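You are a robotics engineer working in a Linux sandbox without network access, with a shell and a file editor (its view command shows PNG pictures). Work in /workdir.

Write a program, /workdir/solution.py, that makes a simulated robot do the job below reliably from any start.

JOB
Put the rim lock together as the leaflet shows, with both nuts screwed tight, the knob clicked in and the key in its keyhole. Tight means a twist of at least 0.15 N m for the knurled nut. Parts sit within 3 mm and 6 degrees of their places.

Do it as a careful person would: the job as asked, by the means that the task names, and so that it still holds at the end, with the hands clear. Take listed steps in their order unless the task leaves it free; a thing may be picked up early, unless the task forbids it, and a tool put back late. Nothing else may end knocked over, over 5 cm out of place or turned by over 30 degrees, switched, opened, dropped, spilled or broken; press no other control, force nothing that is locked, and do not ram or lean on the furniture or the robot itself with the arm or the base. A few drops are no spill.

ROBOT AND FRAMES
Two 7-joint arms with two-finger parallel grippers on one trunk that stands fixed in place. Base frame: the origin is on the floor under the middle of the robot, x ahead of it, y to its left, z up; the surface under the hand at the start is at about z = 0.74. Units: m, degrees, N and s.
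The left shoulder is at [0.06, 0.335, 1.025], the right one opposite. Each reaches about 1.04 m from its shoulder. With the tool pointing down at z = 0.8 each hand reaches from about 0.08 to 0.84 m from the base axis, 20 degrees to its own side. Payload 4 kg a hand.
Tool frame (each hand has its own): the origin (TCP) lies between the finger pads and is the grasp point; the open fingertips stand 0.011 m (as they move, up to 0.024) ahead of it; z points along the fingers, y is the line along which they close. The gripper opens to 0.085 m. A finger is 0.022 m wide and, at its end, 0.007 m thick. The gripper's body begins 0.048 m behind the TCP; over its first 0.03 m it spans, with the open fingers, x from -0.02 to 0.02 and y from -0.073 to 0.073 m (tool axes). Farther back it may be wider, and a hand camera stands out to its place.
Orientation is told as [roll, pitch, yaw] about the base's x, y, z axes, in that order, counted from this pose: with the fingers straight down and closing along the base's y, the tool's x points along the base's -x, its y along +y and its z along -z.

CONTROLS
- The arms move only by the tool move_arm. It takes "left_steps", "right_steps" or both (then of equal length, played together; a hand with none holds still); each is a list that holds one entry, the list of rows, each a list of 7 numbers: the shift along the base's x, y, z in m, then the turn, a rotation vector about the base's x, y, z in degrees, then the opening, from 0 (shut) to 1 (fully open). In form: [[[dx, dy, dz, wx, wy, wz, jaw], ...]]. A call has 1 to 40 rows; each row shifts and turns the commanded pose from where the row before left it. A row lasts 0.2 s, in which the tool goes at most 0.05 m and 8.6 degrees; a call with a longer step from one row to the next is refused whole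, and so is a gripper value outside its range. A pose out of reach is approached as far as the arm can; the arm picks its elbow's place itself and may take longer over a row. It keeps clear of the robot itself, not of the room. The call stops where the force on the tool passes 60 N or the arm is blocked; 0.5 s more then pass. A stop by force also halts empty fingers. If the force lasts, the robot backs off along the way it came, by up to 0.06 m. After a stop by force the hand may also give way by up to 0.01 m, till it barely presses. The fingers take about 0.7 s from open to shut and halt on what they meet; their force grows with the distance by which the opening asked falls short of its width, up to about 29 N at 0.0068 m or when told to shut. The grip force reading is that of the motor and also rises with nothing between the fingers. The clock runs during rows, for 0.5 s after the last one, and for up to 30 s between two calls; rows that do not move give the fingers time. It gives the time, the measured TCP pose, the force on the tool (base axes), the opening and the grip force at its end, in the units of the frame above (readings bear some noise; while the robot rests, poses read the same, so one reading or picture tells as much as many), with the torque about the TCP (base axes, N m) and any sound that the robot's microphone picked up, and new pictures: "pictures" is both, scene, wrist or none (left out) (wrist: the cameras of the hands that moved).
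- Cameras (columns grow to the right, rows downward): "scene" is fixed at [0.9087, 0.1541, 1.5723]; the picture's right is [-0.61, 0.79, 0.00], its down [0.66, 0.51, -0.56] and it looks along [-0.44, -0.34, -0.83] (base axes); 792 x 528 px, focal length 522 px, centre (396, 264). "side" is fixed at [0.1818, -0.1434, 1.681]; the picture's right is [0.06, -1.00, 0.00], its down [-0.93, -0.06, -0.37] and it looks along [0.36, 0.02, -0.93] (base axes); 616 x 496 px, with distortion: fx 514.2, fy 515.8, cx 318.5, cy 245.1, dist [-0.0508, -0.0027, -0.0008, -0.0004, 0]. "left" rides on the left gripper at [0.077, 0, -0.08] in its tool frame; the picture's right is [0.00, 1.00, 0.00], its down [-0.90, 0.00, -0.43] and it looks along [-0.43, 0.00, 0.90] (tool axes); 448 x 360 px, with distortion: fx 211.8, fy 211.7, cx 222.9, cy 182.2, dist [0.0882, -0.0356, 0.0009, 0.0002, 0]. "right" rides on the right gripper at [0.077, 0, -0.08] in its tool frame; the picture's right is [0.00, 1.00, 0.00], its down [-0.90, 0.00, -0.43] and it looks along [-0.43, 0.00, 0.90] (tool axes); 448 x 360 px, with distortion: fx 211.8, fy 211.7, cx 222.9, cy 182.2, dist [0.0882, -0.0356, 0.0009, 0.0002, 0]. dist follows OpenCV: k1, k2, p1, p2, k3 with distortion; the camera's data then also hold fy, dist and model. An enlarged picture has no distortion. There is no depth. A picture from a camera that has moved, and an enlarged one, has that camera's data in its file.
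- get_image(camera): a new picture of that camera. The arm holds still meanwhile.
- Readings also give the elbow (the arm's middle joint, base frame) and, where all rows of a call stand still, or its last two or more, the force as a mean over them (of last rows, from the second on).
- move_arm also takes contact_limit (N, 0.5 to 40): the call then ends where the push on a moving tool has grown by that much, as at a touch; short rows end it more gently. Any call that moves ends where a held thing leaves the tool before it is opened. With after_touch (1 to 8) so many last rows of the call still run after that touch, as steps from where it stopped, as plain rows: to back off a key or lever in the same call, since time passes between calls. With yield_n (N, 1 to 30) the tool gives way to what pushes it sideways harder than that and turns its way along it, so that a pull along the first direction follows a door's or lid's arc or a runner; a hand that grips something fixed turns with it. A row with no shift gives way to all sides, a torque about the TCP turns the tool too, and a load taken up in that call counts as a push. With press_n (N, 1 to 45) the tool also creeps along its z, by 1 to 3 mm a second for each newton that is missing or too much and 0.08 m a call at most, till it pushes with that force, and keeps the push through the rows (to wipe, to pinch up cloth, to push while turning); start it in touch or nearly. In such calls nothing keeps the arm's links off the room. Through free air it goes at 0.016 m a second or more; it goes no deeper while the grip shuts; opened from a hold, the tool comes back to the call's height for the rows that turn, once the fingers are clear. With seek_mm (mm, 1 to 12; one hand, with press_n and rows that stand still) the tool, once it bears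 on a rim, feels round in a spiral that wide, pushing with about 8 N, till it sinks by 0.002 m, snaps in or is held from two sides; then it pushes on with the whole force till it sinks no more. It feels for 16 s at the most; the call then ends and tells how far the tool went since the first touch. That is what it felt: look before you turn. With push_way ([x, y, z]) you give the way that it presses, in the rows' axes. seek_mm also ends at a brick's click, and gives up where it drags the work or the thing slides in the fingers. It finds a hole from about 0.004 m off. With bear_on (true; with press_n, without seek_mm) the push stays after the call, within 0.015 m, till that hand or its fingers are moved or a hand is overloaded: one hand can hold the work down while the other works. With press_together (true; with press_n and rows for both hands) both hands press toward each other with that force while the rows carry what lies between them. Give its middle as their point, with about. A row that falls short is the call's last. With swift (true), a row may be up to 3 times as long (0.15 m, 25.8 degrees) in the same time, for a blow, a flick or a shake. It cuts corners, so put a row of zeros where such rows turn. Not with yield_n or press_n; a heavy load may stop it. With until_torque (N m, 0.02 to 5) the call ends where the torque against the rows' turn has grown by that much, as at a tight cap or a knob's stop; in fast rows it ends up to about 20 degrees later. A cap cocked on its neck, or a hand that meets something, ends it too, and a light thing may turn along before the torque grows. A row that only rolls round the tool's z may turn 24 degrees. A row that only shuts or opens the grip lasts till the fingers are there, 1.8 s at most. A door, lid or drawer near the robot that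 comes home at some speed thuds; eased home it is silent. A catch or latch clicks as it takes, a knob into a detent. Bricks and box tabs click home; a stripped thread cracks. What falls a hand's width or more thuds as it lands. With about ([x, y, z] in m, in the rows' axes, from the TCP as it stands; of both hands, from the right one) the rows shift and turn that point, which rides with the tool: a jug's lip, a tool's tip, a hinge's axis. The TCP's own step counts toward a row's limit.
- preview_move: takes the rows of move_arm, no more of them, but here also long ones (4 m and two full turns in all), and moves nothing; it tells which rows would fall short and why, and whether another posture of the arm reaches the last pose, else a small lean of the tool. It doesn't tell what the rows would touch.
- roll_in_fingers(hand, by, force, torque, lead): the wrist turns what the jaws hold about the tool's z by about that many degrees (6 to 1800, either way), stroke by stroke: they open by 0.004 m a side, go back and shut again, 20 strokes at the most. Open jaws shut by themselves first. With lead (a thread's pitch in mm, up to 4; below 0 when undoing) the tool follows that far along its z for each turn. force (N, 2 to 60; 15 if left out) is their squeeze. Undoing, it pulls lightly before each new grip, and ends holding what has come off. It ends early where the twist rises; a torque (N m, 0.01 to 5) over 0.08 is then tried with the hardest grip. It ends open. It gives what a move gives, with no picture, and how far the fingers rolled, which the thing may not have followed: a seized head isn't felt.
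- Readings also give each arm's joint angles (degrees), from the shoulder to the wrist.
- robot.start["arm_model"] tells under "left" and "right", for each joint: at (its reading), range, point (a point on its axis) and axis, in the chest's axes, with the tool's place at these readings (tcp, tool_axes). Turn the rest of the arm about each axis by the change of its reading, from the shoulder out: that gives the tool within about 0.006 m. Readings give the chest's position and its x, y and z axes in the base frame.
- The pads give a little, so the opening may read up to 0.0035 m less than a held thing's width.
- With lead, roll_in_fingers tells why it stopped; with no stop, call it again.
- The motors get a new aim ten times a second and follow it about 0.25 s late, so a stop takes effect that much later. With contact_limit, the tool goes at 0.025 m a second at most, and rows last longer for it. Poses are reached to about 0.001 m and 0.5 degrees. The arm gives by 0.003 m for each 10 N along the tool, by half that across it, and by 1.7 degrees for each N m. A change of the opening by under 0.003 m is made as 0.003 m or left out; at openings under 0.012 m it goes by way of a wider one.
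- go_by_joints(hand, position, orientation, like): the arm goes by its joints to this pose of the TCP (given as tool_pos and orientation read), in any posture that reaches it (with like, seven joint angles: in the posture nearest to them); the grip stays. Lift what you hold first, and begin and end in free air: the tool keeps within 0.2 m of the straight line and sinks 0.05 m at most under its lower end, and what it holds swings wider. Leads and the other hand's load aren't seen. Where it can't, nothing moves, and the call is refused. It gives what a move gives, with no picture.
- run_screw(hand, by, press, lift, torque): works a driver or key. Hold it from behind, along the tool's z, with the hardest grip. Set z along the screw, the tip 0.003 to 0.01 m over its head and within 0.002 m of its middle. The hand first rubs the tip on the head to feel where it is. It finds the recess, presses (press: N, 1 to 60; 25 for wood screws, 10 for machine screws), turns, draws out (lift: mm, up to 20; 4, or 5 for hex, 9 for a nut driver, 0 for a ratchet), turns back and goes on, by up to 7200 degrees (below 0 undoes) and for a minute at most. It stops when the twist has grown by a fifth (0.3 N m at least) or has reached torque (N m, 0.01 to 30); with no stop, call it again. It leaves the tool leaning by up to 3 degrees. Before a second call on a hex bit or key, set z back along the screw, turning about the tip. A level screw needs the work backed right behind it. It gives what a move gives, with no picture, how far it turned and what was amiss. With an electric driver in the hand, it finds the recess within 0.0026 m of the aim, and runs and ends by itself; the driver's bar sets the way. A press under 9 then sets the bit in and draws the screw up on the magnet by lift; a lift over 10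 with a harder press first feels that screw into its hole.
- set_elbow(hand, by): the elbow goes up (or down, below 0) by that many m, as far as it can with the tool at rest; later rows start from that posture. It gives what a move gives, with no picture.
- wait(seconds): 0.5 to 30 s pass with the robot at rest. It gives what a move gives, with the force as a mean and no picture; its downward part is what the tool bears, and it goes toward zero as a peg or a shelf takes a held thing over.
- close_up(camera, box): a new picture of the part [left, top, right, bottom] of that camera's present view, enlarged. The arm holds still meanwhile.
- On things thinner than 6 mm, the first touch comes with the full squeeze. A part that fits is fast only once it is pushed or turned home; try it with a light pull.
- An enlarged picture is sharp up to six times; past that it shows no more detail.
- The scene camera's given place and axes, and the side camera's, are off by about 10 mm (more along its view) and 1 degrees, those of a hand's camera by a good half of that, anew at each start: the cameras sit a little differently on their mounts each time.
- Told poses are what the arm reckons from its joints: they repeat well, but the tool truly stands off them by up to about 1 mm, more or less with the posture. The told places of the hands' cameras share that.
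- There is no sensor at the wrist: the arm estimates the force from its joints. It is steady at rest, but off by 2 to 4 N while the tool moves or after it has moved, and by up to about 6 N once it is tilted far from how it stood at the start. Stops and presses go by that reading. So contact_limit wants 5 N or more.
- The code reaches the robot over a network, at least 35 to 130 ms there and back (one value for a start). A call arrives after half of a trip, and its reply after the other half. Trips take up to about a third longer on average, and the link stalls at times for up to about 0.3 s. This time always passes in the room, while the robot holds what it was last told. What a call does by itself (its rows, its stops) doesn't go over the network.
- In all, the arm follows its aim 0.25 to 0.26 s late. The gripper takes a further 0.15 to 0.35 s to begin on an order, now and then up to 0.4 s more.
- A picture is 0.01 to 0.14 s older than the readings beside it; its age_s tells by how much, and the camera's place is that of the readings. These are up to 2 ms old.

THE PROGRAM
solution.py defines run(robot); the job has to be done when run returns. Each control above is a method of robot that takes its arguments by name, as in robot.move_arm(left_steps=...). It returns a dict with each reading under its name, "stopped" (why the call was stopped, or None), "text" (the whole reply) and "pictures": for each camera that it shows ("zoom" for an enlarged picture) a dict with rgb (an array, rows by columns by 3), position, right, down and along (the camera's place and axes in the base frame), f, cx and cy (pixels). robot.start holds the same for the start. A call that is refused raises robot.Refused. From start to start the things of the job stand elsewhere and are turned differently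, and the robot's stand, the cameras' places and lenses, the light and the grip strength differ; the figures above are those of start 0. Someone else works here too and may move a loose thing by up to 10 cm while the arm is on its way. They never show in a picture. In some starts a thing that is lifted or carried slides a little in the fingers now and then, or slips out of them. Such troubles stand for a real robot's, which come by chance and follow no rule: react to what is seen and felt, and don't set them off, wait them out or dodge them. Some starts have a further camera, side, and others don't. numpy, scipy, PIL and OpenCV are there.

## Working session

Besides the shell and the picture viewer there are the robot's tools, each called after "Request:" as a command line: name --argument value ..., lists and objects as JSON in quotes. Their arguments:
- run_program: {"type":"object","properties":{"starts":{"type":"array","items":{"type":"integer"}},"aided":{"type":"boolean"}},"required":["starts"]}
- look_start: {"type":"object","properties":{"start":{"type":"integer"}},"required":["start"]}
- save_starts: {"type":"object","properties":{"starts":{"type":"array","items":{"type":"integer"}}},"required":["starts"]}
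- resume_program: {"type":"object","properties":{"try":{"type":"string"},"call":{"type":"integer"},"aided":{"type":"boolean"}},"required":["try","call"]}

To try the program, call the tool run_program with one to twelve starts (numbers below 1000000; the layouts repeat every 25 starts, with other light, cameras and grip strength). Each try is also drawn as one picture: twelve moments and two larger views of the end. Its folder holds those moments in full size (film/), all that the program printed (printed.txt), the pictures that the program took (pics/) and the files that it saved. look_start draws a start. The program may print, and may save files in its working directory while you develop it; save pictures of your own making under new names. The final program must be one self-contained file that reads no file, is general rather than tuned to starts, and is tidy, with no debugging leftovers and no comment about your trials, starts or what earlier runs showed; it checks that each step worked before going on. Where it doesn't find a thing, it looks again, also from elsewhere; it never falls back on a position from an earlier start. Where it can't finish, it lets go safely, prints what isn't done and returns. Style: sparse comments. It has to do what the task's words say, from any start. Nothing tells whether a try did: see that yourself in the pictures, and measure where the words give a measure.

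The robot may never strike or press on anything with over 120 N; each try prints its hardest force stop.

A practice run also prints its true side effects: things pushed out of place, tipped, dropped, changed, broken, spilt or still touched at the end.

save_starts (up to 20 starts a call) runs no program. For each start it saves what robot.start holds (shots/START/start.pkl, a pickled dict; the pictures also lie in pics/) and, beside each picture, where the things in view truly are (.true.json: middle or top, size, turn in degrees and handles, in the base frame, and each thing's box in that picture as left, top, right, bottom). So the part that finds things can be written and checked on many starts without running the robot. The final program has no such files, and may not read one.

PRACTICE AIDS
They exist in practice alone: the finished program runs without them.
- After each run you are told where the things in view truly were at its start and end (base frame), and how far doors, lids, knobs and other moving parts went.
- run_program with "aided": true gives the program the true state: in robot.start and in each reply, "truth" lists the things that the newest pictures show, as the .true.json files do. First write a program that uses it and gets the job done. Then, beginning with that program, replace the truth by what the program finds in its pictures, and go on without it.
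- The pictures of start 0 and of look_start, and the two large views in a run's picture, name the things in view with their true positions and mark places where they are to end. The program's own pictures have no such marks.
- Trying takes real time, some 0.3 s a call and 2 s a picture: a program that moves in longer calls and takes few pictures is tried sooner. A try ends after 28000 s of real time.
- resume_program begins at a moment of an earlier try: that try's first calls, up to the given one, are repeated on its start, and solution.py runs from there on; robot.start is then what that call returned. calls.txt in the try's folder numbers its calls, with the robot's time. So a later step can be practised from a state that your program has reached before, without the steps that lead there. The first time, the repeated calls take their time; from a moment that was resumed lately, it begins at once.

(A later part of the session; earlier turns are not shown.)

```bash
cd /workdir; cat src/a_geom.py src/b_mesh.py src/c_shapes.py
```

```text
"""Assembles the rim lock: finds each part by fitting its edges to hand-camera pictures, then places it."""
import functools
import itertools

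import cv2
import numpy as np
from scipy import ndimage
from scipy.optimize import least_squares
from scipy.spatial.transform import Rotation

MM, BENCH = 1e-3, 0.74
X, Y, UP = np.eye(3)


# Rigid motions, as 4 x 4 matrices.

def pose(p=(0, 0, 0), R=np.eye(3)):
    T = np.eye(4)
    T[:3, :3], T[:3, 3] = R, p
    return T


def turn(axis, degrees):
    return Rotation.from_rotvec(unit(np.array(axis, float)) * degrees, degrees=True).as_matrix()


def at(x=0, y=0, z=0, yaw=0):
    return pose(np.array([x, y, z]) * MM, turn(UP, yaw))


def inv(T):
    return pose(-T[:3, :3].T @ T[:3, 3], T[:3, :3].T)


def apply(T, pts):
    return np.asarray(pts) @ T[:3, :3].T + T[:3, 3]


def unit(v):
    return v / (np.linalg.norm(v, axis=-1, keepdims=True) + 1e-12)


def twist(x):
    return pose(x[:3], Rotation.from_rotvec(x[3:]).as_matrix())


def untwist(T):
    return np.r_[T[:3, 3], Rotation.from_matrix(T[:3, :3]).as_rotvec()]


def angle(R):
    return np.degrees(Rotation.from_matrix(R[:3, :3]).magnitude())


def heading(T):
    return np.degrees(np.arctan2(T[1, 0], T[0, 0]))


def lean(T):
    return np.degrees(np.arccos(np.clip(T[2, 2], -1, 1)))


def wrap(a, period=360):
    return (a + period / 2) % period - period / 2


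def swing(a, b):
    """The smallest rotation that takes direction a to direction b."""
    axis = np.cross(a, b)
    return turn(axis + 1e-9 * Y, np.degrees(np.arctan2(np.linalg.norm(axis), np.dot(a, b))))


def around(points, margin):
    """The corners of the upright box that holds these points with a margin at the sides."""
    points = np.atleast_2d(points)
    grow = np.array([margin, margin, 0])
    return np.array(list(itertools.product(*zip(points.min(0) - grow, points.max(0) + grow))))


# Shapes, in mm. A solid is a stack of rings; a model is a list of solids.

DARK, STEEL, BRASS, BLUE, WOOD = range(5)


def circle(x, y, r, n=24):
    a = np.arange(n) * 2 * np.pi / n
    return np.c_[x + r * np.cos(a), y + r * np.sin(a)]


def rect(x0, x1, y0, y1):
    return np.array([[x0, y0], [x1, y0], [x1, y1], [x0, y1]], float)


def ring(outline, z):
    return np.c_[outline, np.full(len(outline), z)]


def prism(colour, outline, z0, z1, *holes):
    loops = [np.array(outline, float)] + [np.array(h, float)[::-1] for h in holes]
    return colour, [np.array([ring(o, z0), ring(o, z1)]) for o in loops]


def box(colour, x0, x1, y0, y1, z0, z1, *holes):
    return prism(colour, rect(x0, x1, y0, y1), z0, z1, *holes)


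def lathe(colour, x, y, profile, *holes, n=24):
    bores = prism(colour, [], profile[0][1], profile[-1][1], *holes)[1][1:] if holes else []
    return colour, [np.array([ring(circle(x, y, r, n), z) for r, z in profile])] + bores


def wire(colour, path, r, across):
    t = unit(np.gradient(path, axis=0))
    a = unit(np.cross(t, across))
    c = circle(0, 0, r, 12)
    return colour, [path[:, None] + c[:, :1] * a[:, None] + c[:, 1:] * np.cross(t, a)[:, None]]


def moved(solid, T):
    return solid[0], [apply(T, r * MM) / MM for r in solid[1]]


class Model:
    """Faces for ray casting, and points along every edge that can show in a picture."""

    def __init__(self, solids, spacing=0.8):
        self.solids, self.faces = [], []
        edges = []
        for colour, stacks in solids:
            stacks = [s * MM for s in stacks]
            caps = [unit(np.cross(r, np.roll(r, -1, 0)).sum(0)) for r in (stacks[0][0], stacks[0][-1])]
            caps[0] = -caps[0]
            tris, normals, signs, starts = [], [], [], []
            for s in stacks:
                nxt = np.roll(s, -1, 1)
                n = unit(np.cross(nxt[1:] - s[:-1], s[1:] - nxt[:-1]))
                around = np.concatenate([np.broadcast_to(caps[0], n[:1].shape), n,
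                                         np.broadcast_to(caps[1], n[:1].shape)])
                for e in ((s, nxt, around[:-1], around[1:]), (s[:-1], s[1:], np.roll(n, 1, 1), n)):
                    edges.append(np.stack(e, 2).reshape(-1, 4, 3))
                quads = np.stack([s[:-1], nxt[:-1], nxt[1:], s[:-1], nxt[1:], s[1:]], 2).reshape(-1, 3, 3)
                starts += range(len(signs), len(signs) + len(quads), 2)
                tris.append(quads)
                normals += list(n.reshape(-1, 3))
                signs += [1] * len(quads)
            self.faces += [stacks[0][[0, -1]], tris[0]]
            for end, n in zip((0, -1), caps):
                rim = np.concatenate([np.stack([s[end], np.roll(s[end], -1, 0)], 1) for s in stacks])
                hub = np.broadcast_to(stacks[0][end].mean(0), (len(rim), 1, 3))
                area = np.cross(rim[:, 0] - hub[:, 0], rim[:, 1] - hub[:, 0]) @ n
                starts.append(len(signs))
                tris.append(np.concatenate([hub, rim], 1))
                normals.append(n)
                signs += list(np.sign(area) * (1 if end else -1))
            tris = np.concatenate(tris)
            lo, hi = tris.min((0, 1)), tris.max((0, 1))
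            self.solids.append((colour, tris, np.array(signs, np.int8), np.array(starts), np.array(normals), lo, hi))
        self.edges = np.concatenate(edges)
        a, b, n1, n2 = self.edges.transpose(1, 0, 2)
        bend = (n1 * n2).sum(1)
        length = np.linalg.norm(b - a, axis=1)
        count = np.where((bend < 0.9999) & (length > 0.2 * MM), np.ceil(length / (spacing * MM)), 0).astype(int)
        k = np.repeat(np.arange(len(a)), count)
        order = np.random.default_rng(0).permutation(len(k))
        t = ((np.arange(len(k)) - (np.cumsum(count) - count)[k] + 0.5) / count[k])[order]
        k = k[order]
        self.edge, self.frac = k, t
        self.points = a[k] + t[:, None] * (b - a)[k]
        self.tangent, self.n1, self.n2 = unit(b - a)[k], n1[k], n2[k]
        self.sharp = bend[k] < np.cos(np.radians(38))
        self.lo = np.min([s[5] for s in self.solids], 0)
        self.hi = np.max([s[6] for s in self.solids], 0)
        self.centre = (self.lo + self.hi) / 2
        self.corners = np.array(list(itertools.product(*zip(self.lo, self.hi))))
        self.radius = np.linalg.norm(self.points - self.centre, axis=1).max()

    def cast(self, eye, rays):
        """Per ray: the first hit, in lengths of that ray, and the colour there."""
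        depth, colours = np.full(len(rays), np.inf), np.full(len(rays), -1)
        step = 1 / np.where(np.abs(rays) < 1e-12, 1e-12, rays)
        for colour, tris, signs, starts, normals, lo, hi in self.solids:
            t0, t1 = (lo - eye) * step, (hi - eye) * step
            k = np.flatnonzero(np.minimum(t0, t1).max(1) <= np.maximum(t0, t1).min(1))
            if not len(k):
                continue
            v = tris - eye
            d = rays[k].astype(np.float32)
            sides = [d @ np.cross(v[:, i - 1], v[:, i]).T.astype(np.float32) > 0 for i in range(3)]
            inside = (sides[0] == sides[1]) & (sides[1] == sides[2])
            hit = np.add.reduceat(inside * signs, starts, axis=1) > 0
            offset = (v[starts, 0] * normals).sum(1)
            i, j = np.nonzero(hit & (offset < 0))
            t = offset[j] / np.minimum((rays[k[i]] * normals[j]).sum(1), -1e-12)
            first = np.full(len(rays), np.inf)
            np.minimum.at(first, k[i], t)
            colours[first < depth] = colour
            depth = np.minimum(depth, first)
        return depth, colours

    def outline(self, eye):
        """The edge points that are creases or silhouettes as seen from eye."""
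        to_eye = eye - self.points
        f1, f2 = (to_eye * self.n1).sum(1) > 0, (to_eye * self.n2).sum(1) > 0
        return np.flatnonzero((f1 != f2) | (self.sharp & f1))


def cast(bodies, eye, rays):
    depth, colours = np.full(len(rays), np.inf), np.full(len(rays), -1)
    for model, T in bodies:
        d, c = model.cast(apply(inv(T), eye), rays @ T[:3, :3])
        colours = np.where(d < depth, c, colours)
        depth = np.minimum(depth, d)
    return depth, colours


def in_sight(bodies, eye, points, slack=0.6 * MM):
    rays = points - eye
    return cast(bodies, eye, rays)[0] > 1 - slack / np.linalg.norm(rays, axis=1)


# The kit. In the case's frame x points to the bolts' openings, y to the latch's side, and z = 0 on the bench.

FLOOR, RIM = 14.3, 36
POSTS, PINS, HUB, KEYHOLE = [(-58, -34), (58, 2)], [(0, -24), (26, -24)], (-24, 2), (16, -1)
PITCH = 3.51


def case_shape():
    inner = [(-72.1, -49.1), (72.1, -49.1), (72.1, -35.8), (75, -35.8), (75, -12.2), (72.1, -12.2), (72.1, 17.4),
             (75, 17.4), (75, 36.8), (72.1, 36.8), (72.1, 49.1), (-72.1, 49.1)]
    wall = [(75, 36.8), (75, 52), (-75, 52), (-75, -52), (75, -52), (75, -35.8), (72.1, -35.8), (72.1, -49.1),
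            (-72.1, -49.1), (-72.1, 49.1), (72.1, 49.1), (72.1, 36.8)]
    lugs = [(x, y, 20.4) for x in (-66, -46) for y in (20.1, 34.2)] + [(2.2, y, 21.5) for y in (21.1, 33.3)]
    return Model([
        box(WOOD, -81.8, 64.9, -65.6, 65.6, 0, 11.5),
        prism(DARK, inner, 11.5, FLOOR, circle(*HUB, 6.8), circle(*KEYHOLE, 3.8)),
        prism(DARK, wall, 11.5, RIM), box(DARK, 72.1, 75, -12.2, 17.4, 11.5, RIM),
        *[lathe(DARK, *p, [(4.5, FLOOR), (4.5, 35.8)]) for p in POSTS],
        *[lathe(STEEL, *p, [(3, 35.8), (3, 45.2), (2, 46.3)], n=16) for p in POSTS],
        *[lathe(DARK, *p, [(3, FLOOR), (3, 28.6), (1.4, 30.7)], n=16) for p in PINS],
        lathe(DARK, -17.8, 15.6, [(2, FLOOR), (2, 21.2), (0.5, 23.2)], n=12),
        *[box(DARK, x - 2.7, x + 2.7, y - 1.4, y + 1.4, FLOOR, top) for x, y, top in lugs]])


def lever_board_shape():
    return Model([
        box(WOOD, -49.5, 49.5, -62, 62, 0, 7.6), box(WOOD, 19, 43, 4, 39.5, 7.6, 11.4, circle(31, 16, 6.7)),
        *[box(WOOD, -37, 7.4, y - 5.8, y + 5.8, 7.6, 17) for y in (0, -38)],
        *[box(WOOD, x - 2.7, x + 2.7, y - 1.4, y + 1.4, 7.6, 14) for x in (-27.2, -7.3) for y in (32.9, 46.8)]])


def key_board_shape():
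    return Model([
        box(WOOD, -49.5, 46, -61.6, 61.6, 0, 7.6),
        box(WOOD, -34, -6.2, 12.2, 39.9, 7.6, 38.7, rect(-24.9, -15.7, 21.5, 30.7)),
        box(WOOD, 13.8, 45.5, 14.2, 37.9, 7.6, 31.7, rect(22, 37.6, 22.4, 30.1)),
        *[lathe(WOOD, x, -31.8, [(2.5, 7.6), (2.5, 15), (1, 17)], n=12) for x in (-24.4, 22.5)]])


def leaflet_shape():
    """Its foot, and the lowest row of its panels."""
    lines = [(-210, 210, 0, 94), (-201, 201, 7.5, 7.6), (85, 163, 14, 76)]
    lines += [(x, x + 0.1, 7.5, 93) for x in (-201, -99, 53, 201)]
    return Model([moved(box(WOOD, *b, -0.2, 0), pose(R=turn([1, 0, 0], 62))) for b in lines], 3)


def leaflet_room():
    """Steps that hold the whole leaflet."""
    return Model([box(WOOD, -215, 215, z * 0.53 - 5, 200, 0, z + 12) for z in range(0, 270, 12)], 50)


def surroundings():
    """Room for what stands on either side of the work place, and the bench's edges."""
    return Model([box(WOOD, -700, -286, -82, 82, 0, 78), box(WOOD, -700, -294, -162, -100, 0, 48),
                  box(WOOD, -700, -430, -260, 200, 0, 60), box(WOOD, 320, 700, 200, 500, 0, 280),
                  box(WOOD, 320, 700, -420, -275, 0, 150), box(WOOD, 258, 273, -260, 400, -1, 0),
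                  box(WOOD, -700, 320, -420, -257, -1, 0)], 50)


def spring_shape():
    turns = np.linspace(-4.9, 4.9, 148)
    z = np.interp(turns, [-4.9, -4.2, 4.2, 4.9], [-15.6, -4.2 * PITCH, 4.2 * PITCH, 15.6])
    path = np.c_[4.4 * np.cos(2 * np.pi * turns), 4.4 * np.sin(2 * np.pi * turns), z]
    return Model([wire(STEEL, path, 0.55, UP)])


def latch_shape():
    bar = [(-63.8, -12.9), (-55.1, -12.9), (-55.1, -3.8), (32, -3.8), (32, 3.8), (-63.8, 3.8)]
    head = [(32, -8.7), (50.9, -8.7), (61.9, 6.6), (61.9, 8.8), (32, 8.8)]
    return Model([prism(STEEL, bar, 0, 10.4), prism(BRASS, head, 0, 14)])


def follower_shape():
    square = rect(-4.3, 4.3, -4.3, 4.3)
    return Model([lathe(BRASS, 0, 0, [(6, 0), (6, 2.7)], square),
                  lathe(BRASS, 0, 0, [(8.9, 2.7), (8.9, 19.6), (8.4, 20.3)], square),
                  box(BRASS, -3.3, 3.3, 8.2, 18.2, 2.7, 10.6)])


def dead_bolt_shape():
    return Model([box(STEEL, -9.7, 52.4, -9.8, 9.8, 0, 5.7, circle(0, 0, 3.6), circle(26, 0, 3.6)),
                  box(STEEL, 52.4, 75.8, -10.8, 10.8, 0, 14)])


def lever_shape(colour, side):
    outline = [(-8.9, -4.8), (-8, -6.9), (-5.8, -8.2), (5.9, -9.9), (34, -9.9), (35.4, -9.4), (35.9, -7.9), (35.9, 8),
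               (35.5, 9.4), (34, 9.9), (18.2, 9.9), (5.8, 7.8), (-5.4, 7.8), (-7.6, 7.1), (-8.9, 4.7)]
    gate = np.array([(12, 1.4), (22.5, 1.4), (22.5, -3.6), (29.6, -3.6), (29.6, 3.6), (23.1, 3.6), (23.1, 4.6),
                     (12, 4.6)])
    return Model([prism(colour, outline, 0, 4, circle(0, 0, 3.5), (gate * [1, side])[::side])])


def cover_shape():
    keyhole = np.r_[circle(*KEYHOLE, 3.5)[3:-2], [(18.9, -3), (28.3, -3), (28.3, 1), (18.9, 1)]]
    return Model([box(DARK, -75, 75, -52, 52, 0, 2, keyhole, circle(*HUB, 6.2), *[circle(*p, 3.5) for p in POSTS]),
                  lathe(DARK, *HUB, [(13, 2), (13, 14)], circle(*HUB, 6.2), n=32)])


def nut_shape():
    bore = circle(0, 0, 3.1)
    return Model([lathe(BRASS, 0, 0, [(7, 0), (7, 5)], bore),
                  lathe(BRASS, 0, 0, [(12.6, 5), (12.6, 10.5), (11.6, 12.9)], bore, n=32)])


def knob_shape():
    profile = [(11, 30), (11, 34), (7.5, 37), (7.5, 44), (16, 47.3), (22, 55), (22, 61.5), (17.3, 68.5), (8, 71.4),
               (1, 72)]
    return Model([box(STEEL, -3.8, 3.8, -3.8, 3.8, 0, 30), lathe(BRASS, 0, 0, profile, n=32)])


def key_shape():
    a = np.linspace(-np.pi / 2, 1.5 * np.pi, 25)
    return Model([lathe(STEEL, 0, 0, [(3, 0), (3, 44.1), (4, 44.8), (4, 46.7), (2.8, 50.8)], n=16),
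                  box(STEEL, 2.6, 11.2, -1.5, 1.5, 4.1, 14.5),
                  wire(STEEL, np.c_[10.5 * np.cos(a), 0 * a, 59.9 + 9.3 * np.sin(a)], 2.15, [0, 1, 0])])


def tip(width):
    """How far the fingertips stand ahead of the TCP at this opening, in mm."""
    return np.sqrt(57 ** 2 - (width / 2 - 5.5) ** 2) - 32.7


def hand_blocks(width):
    w, t = width / 2, tip(width)
    right = [(-11, 11, w, w + 7, t - 38, t), (-7.5, 7.5, w + 7, w + 13.5, t - 38, t - 6.5)]
    fingers = right + [(x0, x1, -y1, -y0, z0, z1) for x0, x1, y0, y1, z0, z1 in right]
    links = [(-15, 15, -w - 33, w + 33, t - 65, t - 38), (-20, 20, -73, 73, -100, t - 65)]
    rest = [(-58, 42, -42, 42, -170, -78), (57, 97, -20, 20, -100, -60), (40, 90, -38, 38, -175, -100),
            (-50, 50, -50, 50, -370, -170)]
    return fingers, links, rest


def skin(blocks, spacing):
    points = []
    for b in blocks:
        ends = np.reshape(b, (3, 2))
        grid = np.stack(np.meshgrid(*[np.linspace(lo, hi, int((hi - lo) / spacing) + 2) for lo, hi in ends]), -1)
        points.append(grid[((grid == ends[:, 0]) | (grid == ends[:, 1])).any(-1)])
    return np.concatenate(points) * MM


@functools.cache
def hand_points(width):
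    fingers, links, rest = hand_blocks(width)
    return skin(fingers, 3.5), np.r_[skin(links, 9), skin(rest, 16)]


@functools.cache
def hand_shape(width):
    fingers, links, _ = hand_blocks(width)
    return Model([box(DARK, *(np.array(b) + [-1, 1, -.3, .3, 0, 1])) for b in fingers + links], spacing=50)
```

```bash
cd /workdir; cat src/d_fit.py src/e_find.py src/f_arm.py src/g_terrain.py
```

```text
# Pictures, and fitting models to the edges in them.

def sample(image, u, v):
    return cv2.remap(image, u.astype(np.float32), v.astype(np.float32), cv2.INTER_LINEAR)


def tensor(image):
    gx, gy = (cv2.Scharr(image, cv2.CV_32F, *d, scale=1 / 32) for d in ((1, 0), (0, 1)))
    return np.dstack([(gx * gx).sum(2), (gx * gy).sum(2), (gy * gy).sum(2)])


def across(J, nx, ny):
    """Strength of the edge with this normal, less that of a crossing one."""
    normal = J[..., 0] * nx * nx + 2 * J[..., 1] * nx * ny + J[..., 2] * ny * ny
    other = J[..., 0] + J[..., 2] - normal
    return np.maximum(np.sqrt(np.maximum(normal, 0)) - np.sqrt(np.maximum(other, 0)), 0)


def join(tiles):
    """One picture from overlapping ones that were taken from the same place."""
    if len(tiles) == 1:
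        return tiles[0]
    f = np.mean([t['f'] for t in tiles])
    size = np.array(tiles[0]['rgb'].shape[1::-1])
    corners = np.array([(np.array([[0, 0], size - 1]) - [t['cx'], t['cy']]) * f / t['f'] for t in tiles])
    lo, hi = corners[:, 0].min(0), corners[:, 1].max(0)
    u, v = np.meshgrid(*[np.minimum(np.arange(n), np.arange(n)[::-1]) + 0.1 for n in size])
    feather = (np.minimum(u, 20) * np.minimum(v, 20))[..., None]
    total = 0
    for t in tiles:
        k = f / t['f']
        warp = np.array([[k, 0, -k * t['cx'] - lo[0]], [0, k, -k * t['cy'] - lo[1]]])
        total += cv2.warpAffine(np.dstack([t['rgb'] * feather, feather]).astype(np.float32), warp,
                                tuple((hi - lo).astype(int)))
    covered = total[..., 3] > 0.005
    nearest = ndimage.distance_transform_edt(~covered, return_distances=False, return_indices=True)
    total = total[tuple(nearest)]
    return dict(rgb=np.rint(total[..., :3] / total[..., 3:]).astype(np.uint8), f=f, cx=-lo[0], cy=-lo[1])


class View:
    """An undistorted picture from a hand's camera; the fingers hide part of it."""

    def __init__(self, picture, tool, camera, width):
        self.T, self.tool, self.hiding = tool @ camera, tool, [(hand_shape(round(width)), tool)]
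        self.f, self.c = picture['f'], np.array([picture['cx'], picture['cy']])
        self.width = width  # dev
        self.rgb = np.asarray(picture['rgb'])
        self.size = np.array(self.rgb.shape[1::-1])
        self.smooth = cv2.GaussianBlur(np.sqrt(self.rgb.astype(np.float32) + 10), (0, 0), 0.8)
        self.J = tensor(self.smooth)
        self.grain = max(0.03, np.percentile(np.sqrt(self.J[..., 0] + self.J[..., 2]), 35))

    @property
    def eye(self):
        return self.T[:3, 3]

    def project(self, points):
        c = apply(inv(self.T), points)
        return self.f * c[..., :2] / np.maximum(c[..., 2:], 1e-3) + self.c, c[..., 2]

    def rays(self, uv):
        return np.c_[(uv - self.c) / self.f, np.ones(len(uv))] @ self.T[:3, :3].T

    def inside(self, uv, margin=2):
        return ((uv > margin) & (uv < self.size - 1 - margin)).all(-1)

    def trace(self, model, T, others, reach, most):
        """Edge strength along the normals of the model's visible edge points."""
        k = model.outline(apply(inv(T), self.eye))
        k = k[self.inside(self.project(apply(T, model.points[k]))[0])][:2 * most]
        points = apply(T, model.points[k])
        seen = in_sight([(model, T), *others, *self.hiding], self.eye, points)
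        k, points = k[seen][:most], points[seen][:most]
        if len(k) < 8:
            return None
        uv, depth = self.project(points)
        n = unit(self.project(points + 1e-4 * model.tangent[k] @ T[:3, :3].T)[0] - uv)[:, ::-1] * [1, -1]
        scale = self.f / np.median(depth)
        half = int(np.clip(reach * scale, 4, 70))
        s = np.arange(-half, half + 1)
        J = sample(self.J, uv[:, :1] + s * n[:, :1], uv[:, 1:] + s * n[:, 1:])
        strength = across(J, n[:, :1], n[:, 1:])
        # How far a point's picture moves along its normal when the point moves.
        push = np.c_[n * self.f, -(n * (uv - self.c)).sum(1)] / depth[:, None] @ self.T[:3, :3].T
        return Trace(k, points, push, strength, half, scale, self.grain, n)


class Trace:
    def __init__(self, index, points, push, strength, half, scale, grain, normals):
        self.index = index  # dev
        self.points, self.push, self.half, self.normals = points, push, half, normals
        a, b, c = strength[:, :-2], strength[:, 1:-1], strength[:, 2:]
        peak = (b >= a) & (b > c)
        self.offset = np.arange(1 - half, half) + np.where(peak, (a - c) / np.minimum(2 * (a - 2 * b + c), -1e-9), 0)
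        self.weight = peak * b ** 2 / (b ** 2 + (2 * grain) ** 2) * (0.75 + 0.25 * np.minimum(b / (12 * grain), 1))
        self.tolerance = max(0.8, 0.2 * MM * scale)

    def match(self, shift, width):
        w = self.weight * np.exp(-0.5 * ((self.offset - shift[:, None]) / width) ** 2)
        best = np.arange(len(w)), w.argmax(1)
        return self.offset[best], w[best]

    def support(self, shifts, width):
        """Mean edge evidence for many candidate shifts of the points."""
        r = int(2 * width + 1)
        bell = np.exp(-0.5 * (np.arange(-r, r + 1) / width) ** 2)
        padded = np.pad(self.weight, ((0, 0), (2 * r, 2 * r)))
        n = self.weight.shape[1] + 2 * r
        field = np.max([padded[:, i:i + n] * g for i, g in enumerate(bell)], 0)
        column = np.clip(np.rint(shifts + self.half - 1 + r), 0, n - 1).astype(int)
        return field[np.arange(len(field)), column].mean(1)

    def score(self, shift):
        """The share of points on edges, in the direction where that is least."""
        w = self.match(shift, 1.3 * self.tolerance)[1]
        facing = (self.normals @ circle(0, 0, 1, 16)[:8].T) ** 4
        return (w @ facing / (facing.sum(0) + 2)).min() / 2 + w.mean() / 2

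    def jacobian(self, frame, centre):
        return np.c_[self.push @ frame, np.cross(self.points - centre, self.push) @ frame]


def search(traces, jacobians, spread, rng):
    """Random search for the small motion that puts most edge points on edges."""
    best, cov = np.zeros(len(spread)), np.diag(spread ** 2)
    for _ in range(4):
        x = best + rng.standard_normal((500, len(spread))) @ np.linalg.cholesky(cov).T
        x[0] = best
        score = -0.004 * ((x / spread) ** 2).sum(1)
        for t, J in zip(traces, jacobians):
            width = max(t.tolerance, 0.3 * np.sqrt(((J @ cov) * J).sum(1).mean()))
            score += t.support(x @ J.T, width) / len(traces)
        top = x[np.argsort(-score)[:20]]
        best, cov = top[0], 0.7 * np.cov(top.T) + 0.06 * cov
    return best


def solve(traces, jacobians, x, prior, bias, widths):
    for width in widths:
        H, g = np.diag(1 / prior ** 2), -bias / prior ** 2
        for t, J in zip(traces, jacobians):
            offset, w = t.match(J @ x, width * t.tolerance)
            w = w * min(1, 60 / len(w)) / t.tolerance ** 2
            H, g = H + J.T @ (J * w[:, None]), g + J.T @ (w * offset)
        x = np.linalg.solve(H, g)
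    return x, H


def fit(model, T, views, spread, others=(), held=False, rounds=3, most=260):
    """Refines a pose; spread is how far off it may be (mm and degrees). A held pose is in tool axes.

    Returns the pose and the share of its edge points that lie on edges.
    """
    spread = np.array(spread, float) * np.repeat([MM, np.pi / 180], 3)
    total, score, rng = np.zeros(6), 0, np.random.default_rng(0)
    for i in range(rounds):
        reach = 2.5 * (spread[:3].max() + model.radius * spread[3:].max() / 2) / (1 + 2 * i)
        traces, jacobians = [], []
        for view in views:
            frame = view.tool if held else np.eye(4)
            t = view.trace(model, frame @ T, others, reach, most)
            if t:
                traces.append(t)
                jacobians.append(t.jacobian(frame[:3, :3], apply(frame @ T, model.centre)))
        if not traces:
            return T, 0
        x = search(traces, jacobians, spread / (1 + 3 * i), rng) if i < rounds - 1 else np.zeros(6)
        x, _ = solve(traces, jacobians, x, spread, total, (2.5, 1.8, 1.3, 1.3))
        total += x
        centre = pose(apply(T, model.centre))
        T = centre @ twist(x) @ inv(centre) @ T
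        score = np.average([t.score(J @ x) for t, J in zip(traces, jacobians)], weights=[len(J) for J in jacobians])
    return T, score


def hue(model, T, views):
    """Near one if the model's brass and blued faces have their colours in the pictures, less if not."""
    right = []
    for view in views:
        uv = view.project(apply(T, 0.9 * model.points[:150] + 0.1 * model.centre))[0]
        uv = uv[view.inside(uv)]
        if len(uv):
            colours = cast([(model, T)], view.eye, view.rays(uv))[1]
            r, _, b = sample(view.rgb, uv[:, :1], uv[:, 1:])[:, 0].T.astype(float)
            right += [*((r > 1.7 * b) | (r > 190))[colours == BRASS], *(b > 1.1 * r)[colours == BLUE]]
    return min(1, 0.4 + 1.5 * np.mean(right)) if right else 1


# Finding things: outlines as seen from above are slid over the edges of several views.

BINS, LEVEL = 8, 4 * MM


def bin_of(direction):
    return np.arctan2(direction[:, 1], direction[:, 0]) / np.pi * BINS % BINS


@functools.lru_cache(12)
def edges_of(view):
    """Rays through the edge pixels, the bench-plane direction of each edge, and its weight."""
    xx, xy, yy = view.J.transpose(2, 0, 1)
    normal = 0.5 * np.arctan2(2 * xy, xx - yy)
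    nx, ny = np.cos(normal), np.sin(normal)
    strength = across(view.J, nx, ny)
    u, v = np.meshgrid(*map(np.arange, view.size))
    ridge = (strength >= sample(strength, u + nx, v + ny)) & (strength > sample(strength, u - nx, v - ny))
    ridge &= (strength > 2 * view.grain) & view.inside(np.dstack([u, v]), 3)
    uv = np.c_[u[ridge], v[ridge]]
    rays, beside = (r / -r[:, 2:] for r in (view.rays(uv), view.rays(uv + np.c_[-ny[ridge], nx[ridge]])))
    return uv, rays, beside - rays, 1 / (1 + (4 * view.grain / strength[ridge]) ** 2)


def fresh_edges(view, known, blinds):
    """The edges that the known things do not account for, and that the blinds do not cover."""
    edges = edges_of(view)
    mask = np.zeros(view.size[::-1], np.uint8)
    for model, T in known:
        points = apply(T, model.points[model.outline(apply(inv(T), view.eye))])
        points = points[view.inside(view.project(points)[0])]
        u, v = np.rint(view.project(points[in_sight(known, view.eye, points)])[0]).astype(int).T
        mask[v, u] = 1
    reach = int(1.1 * MM * view.f / (view.eye[2] - BENCH) + 0.5)
    mask = cv2.dilate(mask, cv2.getStructuringElement(cv2.MORPH_ELLIPSE, (2 * reach + 1,) * 2))
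    keep = (mask[edges[0][:, 1], edges[0][:, 0]] == 0) & np.isinf(cast(blinds, view.eye, edges[1])[0])
    return [e[keep] for e in edges[1:]]


@functools.cache
def template(model, rest, count):
    R = np.reshape(rest, (3, 3))
    eye = model.centre + 2 * R[2]
    k = model.outline(eye)
    k = k[np.abs(model.tangent[k] @ R[2]) < 0.9][:3 * count]
    k = k[in_sight([(model, np.eye(4))], eye, model.points[k])][:count]
    return (model.points[k] - model.centre) @ R.T, model.tangent[k] @ R.T


class Chart:
    def __init__(self, views, corners, cell, known=(), blinds=()):
        self.views, self.lo, self.cell = views, corners.min(0)[:2], cell
        self.edges = [fresh_edges(view, known, blinds) for view in views]
        self.shape = tuple(np.ceil((corners.max(0)[:2] - self.lo) / cell).astype(int))
        self.pad = int(0.11 / cell) + 40
        self.levels = {}
        self.grid = self.lo + np.moveaxis(np.indices(self.shape), 0, -1) * cell
        self.ground = Terrain(known, BENCH).height(self.grid) if known else np.full(self.shape, np.inf)

    def level(self, n):
        """Per edge direction, how much more evidence each cell holds than its surroundings."""
        if n not in self.levels:
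            total, cover = np.zeros((BINS, *self.shape), np.float32), np.zeros(self.shape, np.float32)
            grid = np.dstack([self.grid, np.full(self.shape, n * LEVEL)])
            for view, (rays, direction, weight) in zip(self.views, self.edges):
                cells = np.rint((view.eye[:2] + rays[:, :2] * (view.eye[2] - n * LEVEL) - self.lo) / self.cell)
                ok = ((cells >= 0) & (cells < self.shape)).all(1)
                (i, j), b, weight = cells[ok].astype(int).T, bin_of(direction[ok]), weight[ok]
                field = np.zeros_like(total)
                for near in (np.floor(b), np.floor(b) + 1):
                    np.maximum.at(field, (near.astype(int) % BINS, i, j), weight * np.minimum(2 - 2 * abs(b - near), 1))
                field = np.array([np.maximum(f, 0.6 * cv2.dilate(f, np.ones((3, 3)))) for f in field])
                total += field - cv2.blur(field.mean(0), (11, 11))
                cover += view.inside(view.project(grid)[0])
            field = (100 * total / np.maximum(cover, 1)).astype(np.int16)
            self.levels[n] = np.pad(field, ((0, 0), (self.pad,) * 2, (self.pad,) * 2))
        return self.levels[n]

    def matches(self, model, R, floors, most, yaws=None, count=110):
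        """The best places for a model that rests turned by R on a floor at one of these heights."""
        points, tangents = template(model, tuple(R.ravel()), count)
        if yaws is None:
            yaws = np.linspace(0, 360, int(np.clip(3 * model.radius / self.cell, 24, 120)), endpoint=False)
        depth = -((model.points - model.centre) @ R[2]).min()
        best, which = np.full(self.shape, -30000, np.int16), np.zeros(self.shape, int)
        options = list(itertools.product(floors, yaws))
        starts = {floor: np.where(self.ground < floor - 4 * MM, -10000, 0).astype(np.int16) for floor in floors}
        for index, (floor, yaw) in enumerate(options):
            spun = turn(UP, yaw)
            cells = np.rint((points @ spun.T)[:, :2] / self.cell).astype(int) + self.pad
            bins = np.rint(bin_of(tangents @ spun.T)).astype(int) % BINS
            score = starts[floor].copy()
            for (i, j), b, n in zip(cells, bins, np.rint((floor + depth + points[:, 2]) / LEVEL)):
                score += self.level(n)[b, i:i + self.shape[0], j:j + self.shape[1]]
            which[score > best] = index
            best = np.maximum(best, score)
        peaks = np.argwhere(best == ndimage.maximum_filter(best, max(3, int(0.012 / self.cell))))
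        found = []
        for cell in peaks[np.argsort(-best[tuple(peaks.T)])[:most]]:
            floor, yaw = options[which[tuple(cell)]]
            T = pose([*self.lo + cell * self.cell, floor + depth], turn(UP, yaw) @ R) @ pose(-model.centre)
            found.append((best[tuple(cell)] / 100 / len(points), T))
        return found


# The arms.

DOWNWARD = np.diag([-1., 1., -1.])
STROKE, REACH, TOUCH = 85.3, 0.726, 6


class Arm:
    def __init__(self, robot, side):
        self.robot, self.side, self.sign = robot, side, 1 if side == 'right' else -1
        start = robot.start
        model = start['arm_model'][side]
        chest = pose(start['chest position'], np.array(start['chest axes']).T)
        joints = apply(chest, [*model['point'], model['tcp']])
        self.shoulder = np.r_[joints[0, :2], joints[1, 2]]
        self.upper, self.fore, self.hand = np.linalg.norm(np.diff(joints[1::2], axis=0), axis=1)
        self.read(start)
        self.aim, self.jaw = self.T, 1
        self.home = pose([0.33, -0.55 * self.sign, 1.08], turn(UP, 90 * self.sign) @ DOWNWARD)
        self.lens = start['pictures'][side]
        axes = Rotation.from_matrix(np.array([self.lens[k] for k in ('right', 'down', 'along')]).T)
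        self.camera = inv(self.T) @ pose(self.lens['position'], axes.as_matrix())

    def read(self, reply):
        turned = Rotation.from_euler('xyz', reply[self.side + '_orientation'], degrees=True)
        self.T = pose(reply[self.side + '_tool_pos'], turned.as_matrix() @ DOWNWARD)
        self.width = reply[self.side + '_grip_width'] / MM
        self.force = np.array(reply[self.side + '_ft_force'])
        self.reply = reply
        return reply.get('stopped')

    @property
    def parked(self):
        return np.linalg.norm(self.T[:3, 3] - self.home[:3, 3]) < 0.02

    def wrist(self, T):
        return T[..., :3, 3] - self.hand * T[..., :3, 2] - self.shoulder

    def joints(self, T):
        """The elbow-up joint angles for one or many tool poses."""
        w = self.wrist(T)
        r, d = np.hypot(w[..., 0], w[..., 1]), np.linalg.norm(w, axis=-1)
        bend = np.arccos(np.clip((d ** 2 - self.upper ** 2 - self.fore ** 2) / (2 * self.upper * self.fore), -1, 1))
        lift = np.arctan2(r, w[..., 2]) - np.arctan2(self.fore * np.sin(bend), self.upper + self.fore * np.cos(bend))
        azimuth = np.arctan2(w[..., 1], w[..., 0])
        M = Rotation.from_euler('ZY', np.stack([azimuth, lift + bend], -1)).inv().as_matrix() @ T[..., :3, :3]
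        return np.degrees(np.stack([
            self.sign * azimuth, lift, 0 * lift, bend, -self.sign * np.arctan2(M[..., 1, 2], M[..., 0, 2]),
            np.arccos(np.clip(M[..., 2, 2], -1, 1)), -self.sign * np.arctan2(-M[..., 2, 1], M[..., 2, 0])], -1))

    def tool(self, q):
        def rotation(axes, *angles):
            return Rotation.from_euler(axes, np.stack(angles, -1), degrees=True).as_matrix()
        upper = rotation('ZY', self.sign * q[0], q[1])
        fore = rotation('ZY', self.sign * q[0], q[1] + q[3])
        R = fore @ rotation('ZYZ', -self.sign * q[4], q[5], 180 - self.sign * q[6])
        return pose(self.shoulder + self.upper * upper[:, 2] + self.fore * fore[:, 2] + self.hand * R[:, 2], R)

    def strain(self, T):
        """Zero for an easy posture, infinite for one out of reach."""
        q, d = np.abs(self.joints(T)), np.linalg.norm(self.wrist(T), axis=-1)
        able = ((d < REACH) & (q[..., 0] < 110) & (q[..., 3] < 138) & (q[..., 4] < 120) & (q[..., 5] > 12)
                & (q[..., 5] < 112) & (q[..., 6] < 163))
        cost = (np.maximum(d - 0.67, 0) / 0.05) ** 2 + np.maximum(q[..., 6] - 135, 0) / 40 + (q[..., 4] / 90) ** 2
        return np.where(able, cost + np.maximum(28 - q[..., 5], 0) / 16, np.inf)

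    def raised(self, T, by):
        """The pose lifted, and drawn in if the arm would fall short."""
        T = pose(UP * by) @ T
        w = self.wrist(T)
        spare = np.sqrt(max(REACH ** 2 - w[2] ** 2, 0)) - np.hypot(*w[:2]) - 1e-4
        return pose(min(spare, 0) * unit(w * [1, 1, 0])) @ T

    def rows(self, rows, **options):
        steps = {self.side + '_steps': [[[*map(float, row), float(self.jaw)] for row in rows]]}
        return self.read(self.robot.move_arm(**steps, pictures='none', **options))

    def move(self, T, step=20, **options):
        """Goes in a straight line, step mm a row; returns why it stopped early, if it did."""
        shift = T[:3, 3] - self.aim[:3, 3]
        spin = Rotation.from_matrix(T[:3, :3] @ self.aim[:3, :3].T).as_rotvec(degrees=True)
        n = int(np.ceil(max(np.linalg.norm(shift) / (step * MM), np.linalg.norm(spin) / 6, 1)))
        for first in range(0, n, 40):
            stopped = self.rows([np.r_[shift, spin] / n] * min(40, n - first), **options)
            if stopped:
                LOG('   stopped:',stopped,'F',self.force)  # dev
                self.aim = pose(self.T[:3, 3], T[:3, :3] if np.linalg.norm(spin) < 1 else self.T[:3, :3])
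                return stopped
        self.aim = T
        return None

    def shift(self, by, step=20, **options):
        return self.move(pose(by) @ self.aim, step, **options)

    def feel(self, by, step=3):
        """Shifts until something is touched."""
        return self.shift(by, step, contact_limit=TOUCH)

    def trim(self, T, point=np.zeros(3)):
        """Takes up what the joints' friction leaves of the way to T, at this point of the tool."""
        for _ in range(5):
            miss, skew = apply(T, point) - apply(self.T, point), T[:3, :3] @ self.T[:3, :3].T
            LOG('   trim',miss*1e3,Rotation.from_matrix(skew).as_rotvec(degrees=True))  # dev
            if np.hypot(*miss[:2]) < 0.25 * MM and abs(miss[2]) < 0.8 * MM and angle(skew) < 0.3:
                break
            self.move(pose(self.aim[:3, 3] + T[:3, 3] - self.T[:3, 3], skew @ self.aim[:3, :3]), 5)

    def swing_to(self, T):
        orientation = Rotation.from_matrix(T[:3, :3] @ DOWNWARD).as_euler('xyz', degrees=True)
        try:
            stopped = self.read(self.robot.go_by_joints(hand=self.side, position=T[:3, 3].tolist(),
                                                        orientation=orientation.tolist(), like=self.joints(T).tolist()))
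        except self.robot.Refused as why:
            LOG('   REFUSED',why)  # dev
            path = np.linspace(self.joints(self.aim), self.joints(T), 7)[1:-1]
            return next(filter(None, map(self.move, [*map(self.tool, path), T])), None)
        if stopped:LOG('   swing stopped:',stopped)  # dev
        self.aim = self.T if stopped else T
        return stopped

    def open(self, width):
        self.jaw = np.clip(width / STROKE, 0, 1)
        self.rows([np.zeros(6)])

    def vantages(self, target, distance, tilts, aside=0):
        """Reachable poses from which the camera sees target clear of the fingers, with their costs and sight lines."""
        grid = np.array(list(itertools.product(tilts, range(0, 360, 30), range(0, 360, 20), (5, 15), [aside])))
        grid = grid[(grid[:, 0] > 0) | (grid[:, 1] == 0)]
        sight = Rotation.from_euler('ZYZ', grid[:, [1, 0, 2]], degrees=True).as_matrix() @ DOWNWARD
        T = np.tile(np.eye(4), (len(sight), 1, 1))
        T[:, :3, :3] = sight @ Rotation.from_euler('yx', grid[:, 3:], degrees=True).as_matrix()
        T[:, :3, 3] = target - distance * sight[:, :, 2] - T[:, :3, :3] @ self.camera[:3, 3]
        cost = self.strain(T) + np.abs(self.joints(T) - self.joints(self.T)).max(1) / 150
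        ok = np.isfinite(cost)
        return T[ok], cost[ok], sight[ok, :, 2]

    def photo(self, points, zoom):
        """A view of these points, enlarged at least so much and joined from as many pictures as it takes."""
        lens = self.lens
        size = np.array(lens['rgb'].shape[1::-1])
        K = np.array([[lens['f'], 0, lens['cx']], [0, lens.get('fy', lens['f']), lens['cy']], [0, 0, 1]])
        seen = apply(inv(self.T @ self.camera), points)
        seen = np.clip(seen / np.maximum(seen[:, 2:], 0.01), -1.1, 1.1)
        uv = cv2.projectPoints(seen, np.zeros(3), np.zeros(3), K, np.array(lens.get('dist', np.zeros(5))))[0][:, 0]
        uv = np.clip(uv, 0, size)
        half = size / max(zoom, min(5, *0.99 * size / (np.ptp(uv, axis=0) + 1))) / 2
        spans = []
        for lo, hi, h, full in zip(uv.min(0), uv.max(0), half, size):
            n = max(1, int(np.ceil((hi - lo - 0.2 * h) / (1.8 * h))))
            spans.append(np.clip(np.linspace(lo + h, hi - h, n) if n > 1 else [(lo + hi) / 2], h, full - h))
        self.read(self.robot.wait(seconds=0.5))
        tiles = [self.robot.close_up(camera=self.side, box=np.r_[c - half, c + half].tolist())['pictures']['zoom']
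                 for c in itertools.product(*spans)]
        return View(join(tiles), self.T, self.camera, self.width)


# Keeping the hands off things.

class Terrain:
    """The height of everything on the bench, on a 1 mm grid: as it is, and widened by each margin."""
    ORIGIN, SHAPE, MARGINS = np.array([0, -0.9]), (1300, 1800), (0, 2, 5, 9)

    def __init__(self, bodies, bench):
        top = np.full(self.SHAPE, bench, np.float32)
        faces = []
        for model, T in bodies:
            for f in model.faces:
                f = apply(T, f)
                faces += zip(f[..., 2].max(1), np.rint((f[..., :2] - self.ORIGIN)[..., ::-1] / MM).astype(np.int32))
        for z, outline in sorted(faces, key=lambda f: f[0]):
            cv2.fillPoly(top, [outline], z)
        self.tops = [cv2.dilate(top, np.ones((2 * m + 1,) * 2)) for m in self.MARGINS]

    def height(self, points, margin=-1):
        cells = np.clip(np.rint((points[..., :2] - self.ORIGIN) / MM), 0, np.array(self.SHAPE) - 1).astype(int)
        return self.tops[margin][cells[..., 0], cells[..., 1]]

    def gaps(self, points, margin=-1):
        return points[:, 2] - self.height(points, margin)

    def airy(self, T, points, gap=10 * MM):
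        return self.gaps(apply(T, points)).min() > gap

    def crowding(self, T, width):
        """Zero for a hand with room around its fingers, infinite for one that touches something."""
        fingers, body = hand_points(round(width))
        if self.gaps(apply(T, body), 2).min() > 3 * MM:
            fingers = apply(T, fingers)
            for margin, cost in ((3, 0), (2, 0.2), (1, 0.7), (0, 2)):
                if self.gaps(fingers, margin).min() > 0.3 * MM:
                    return cost + 0.7 * (not self.airy(T, body))
        return np.inf
```

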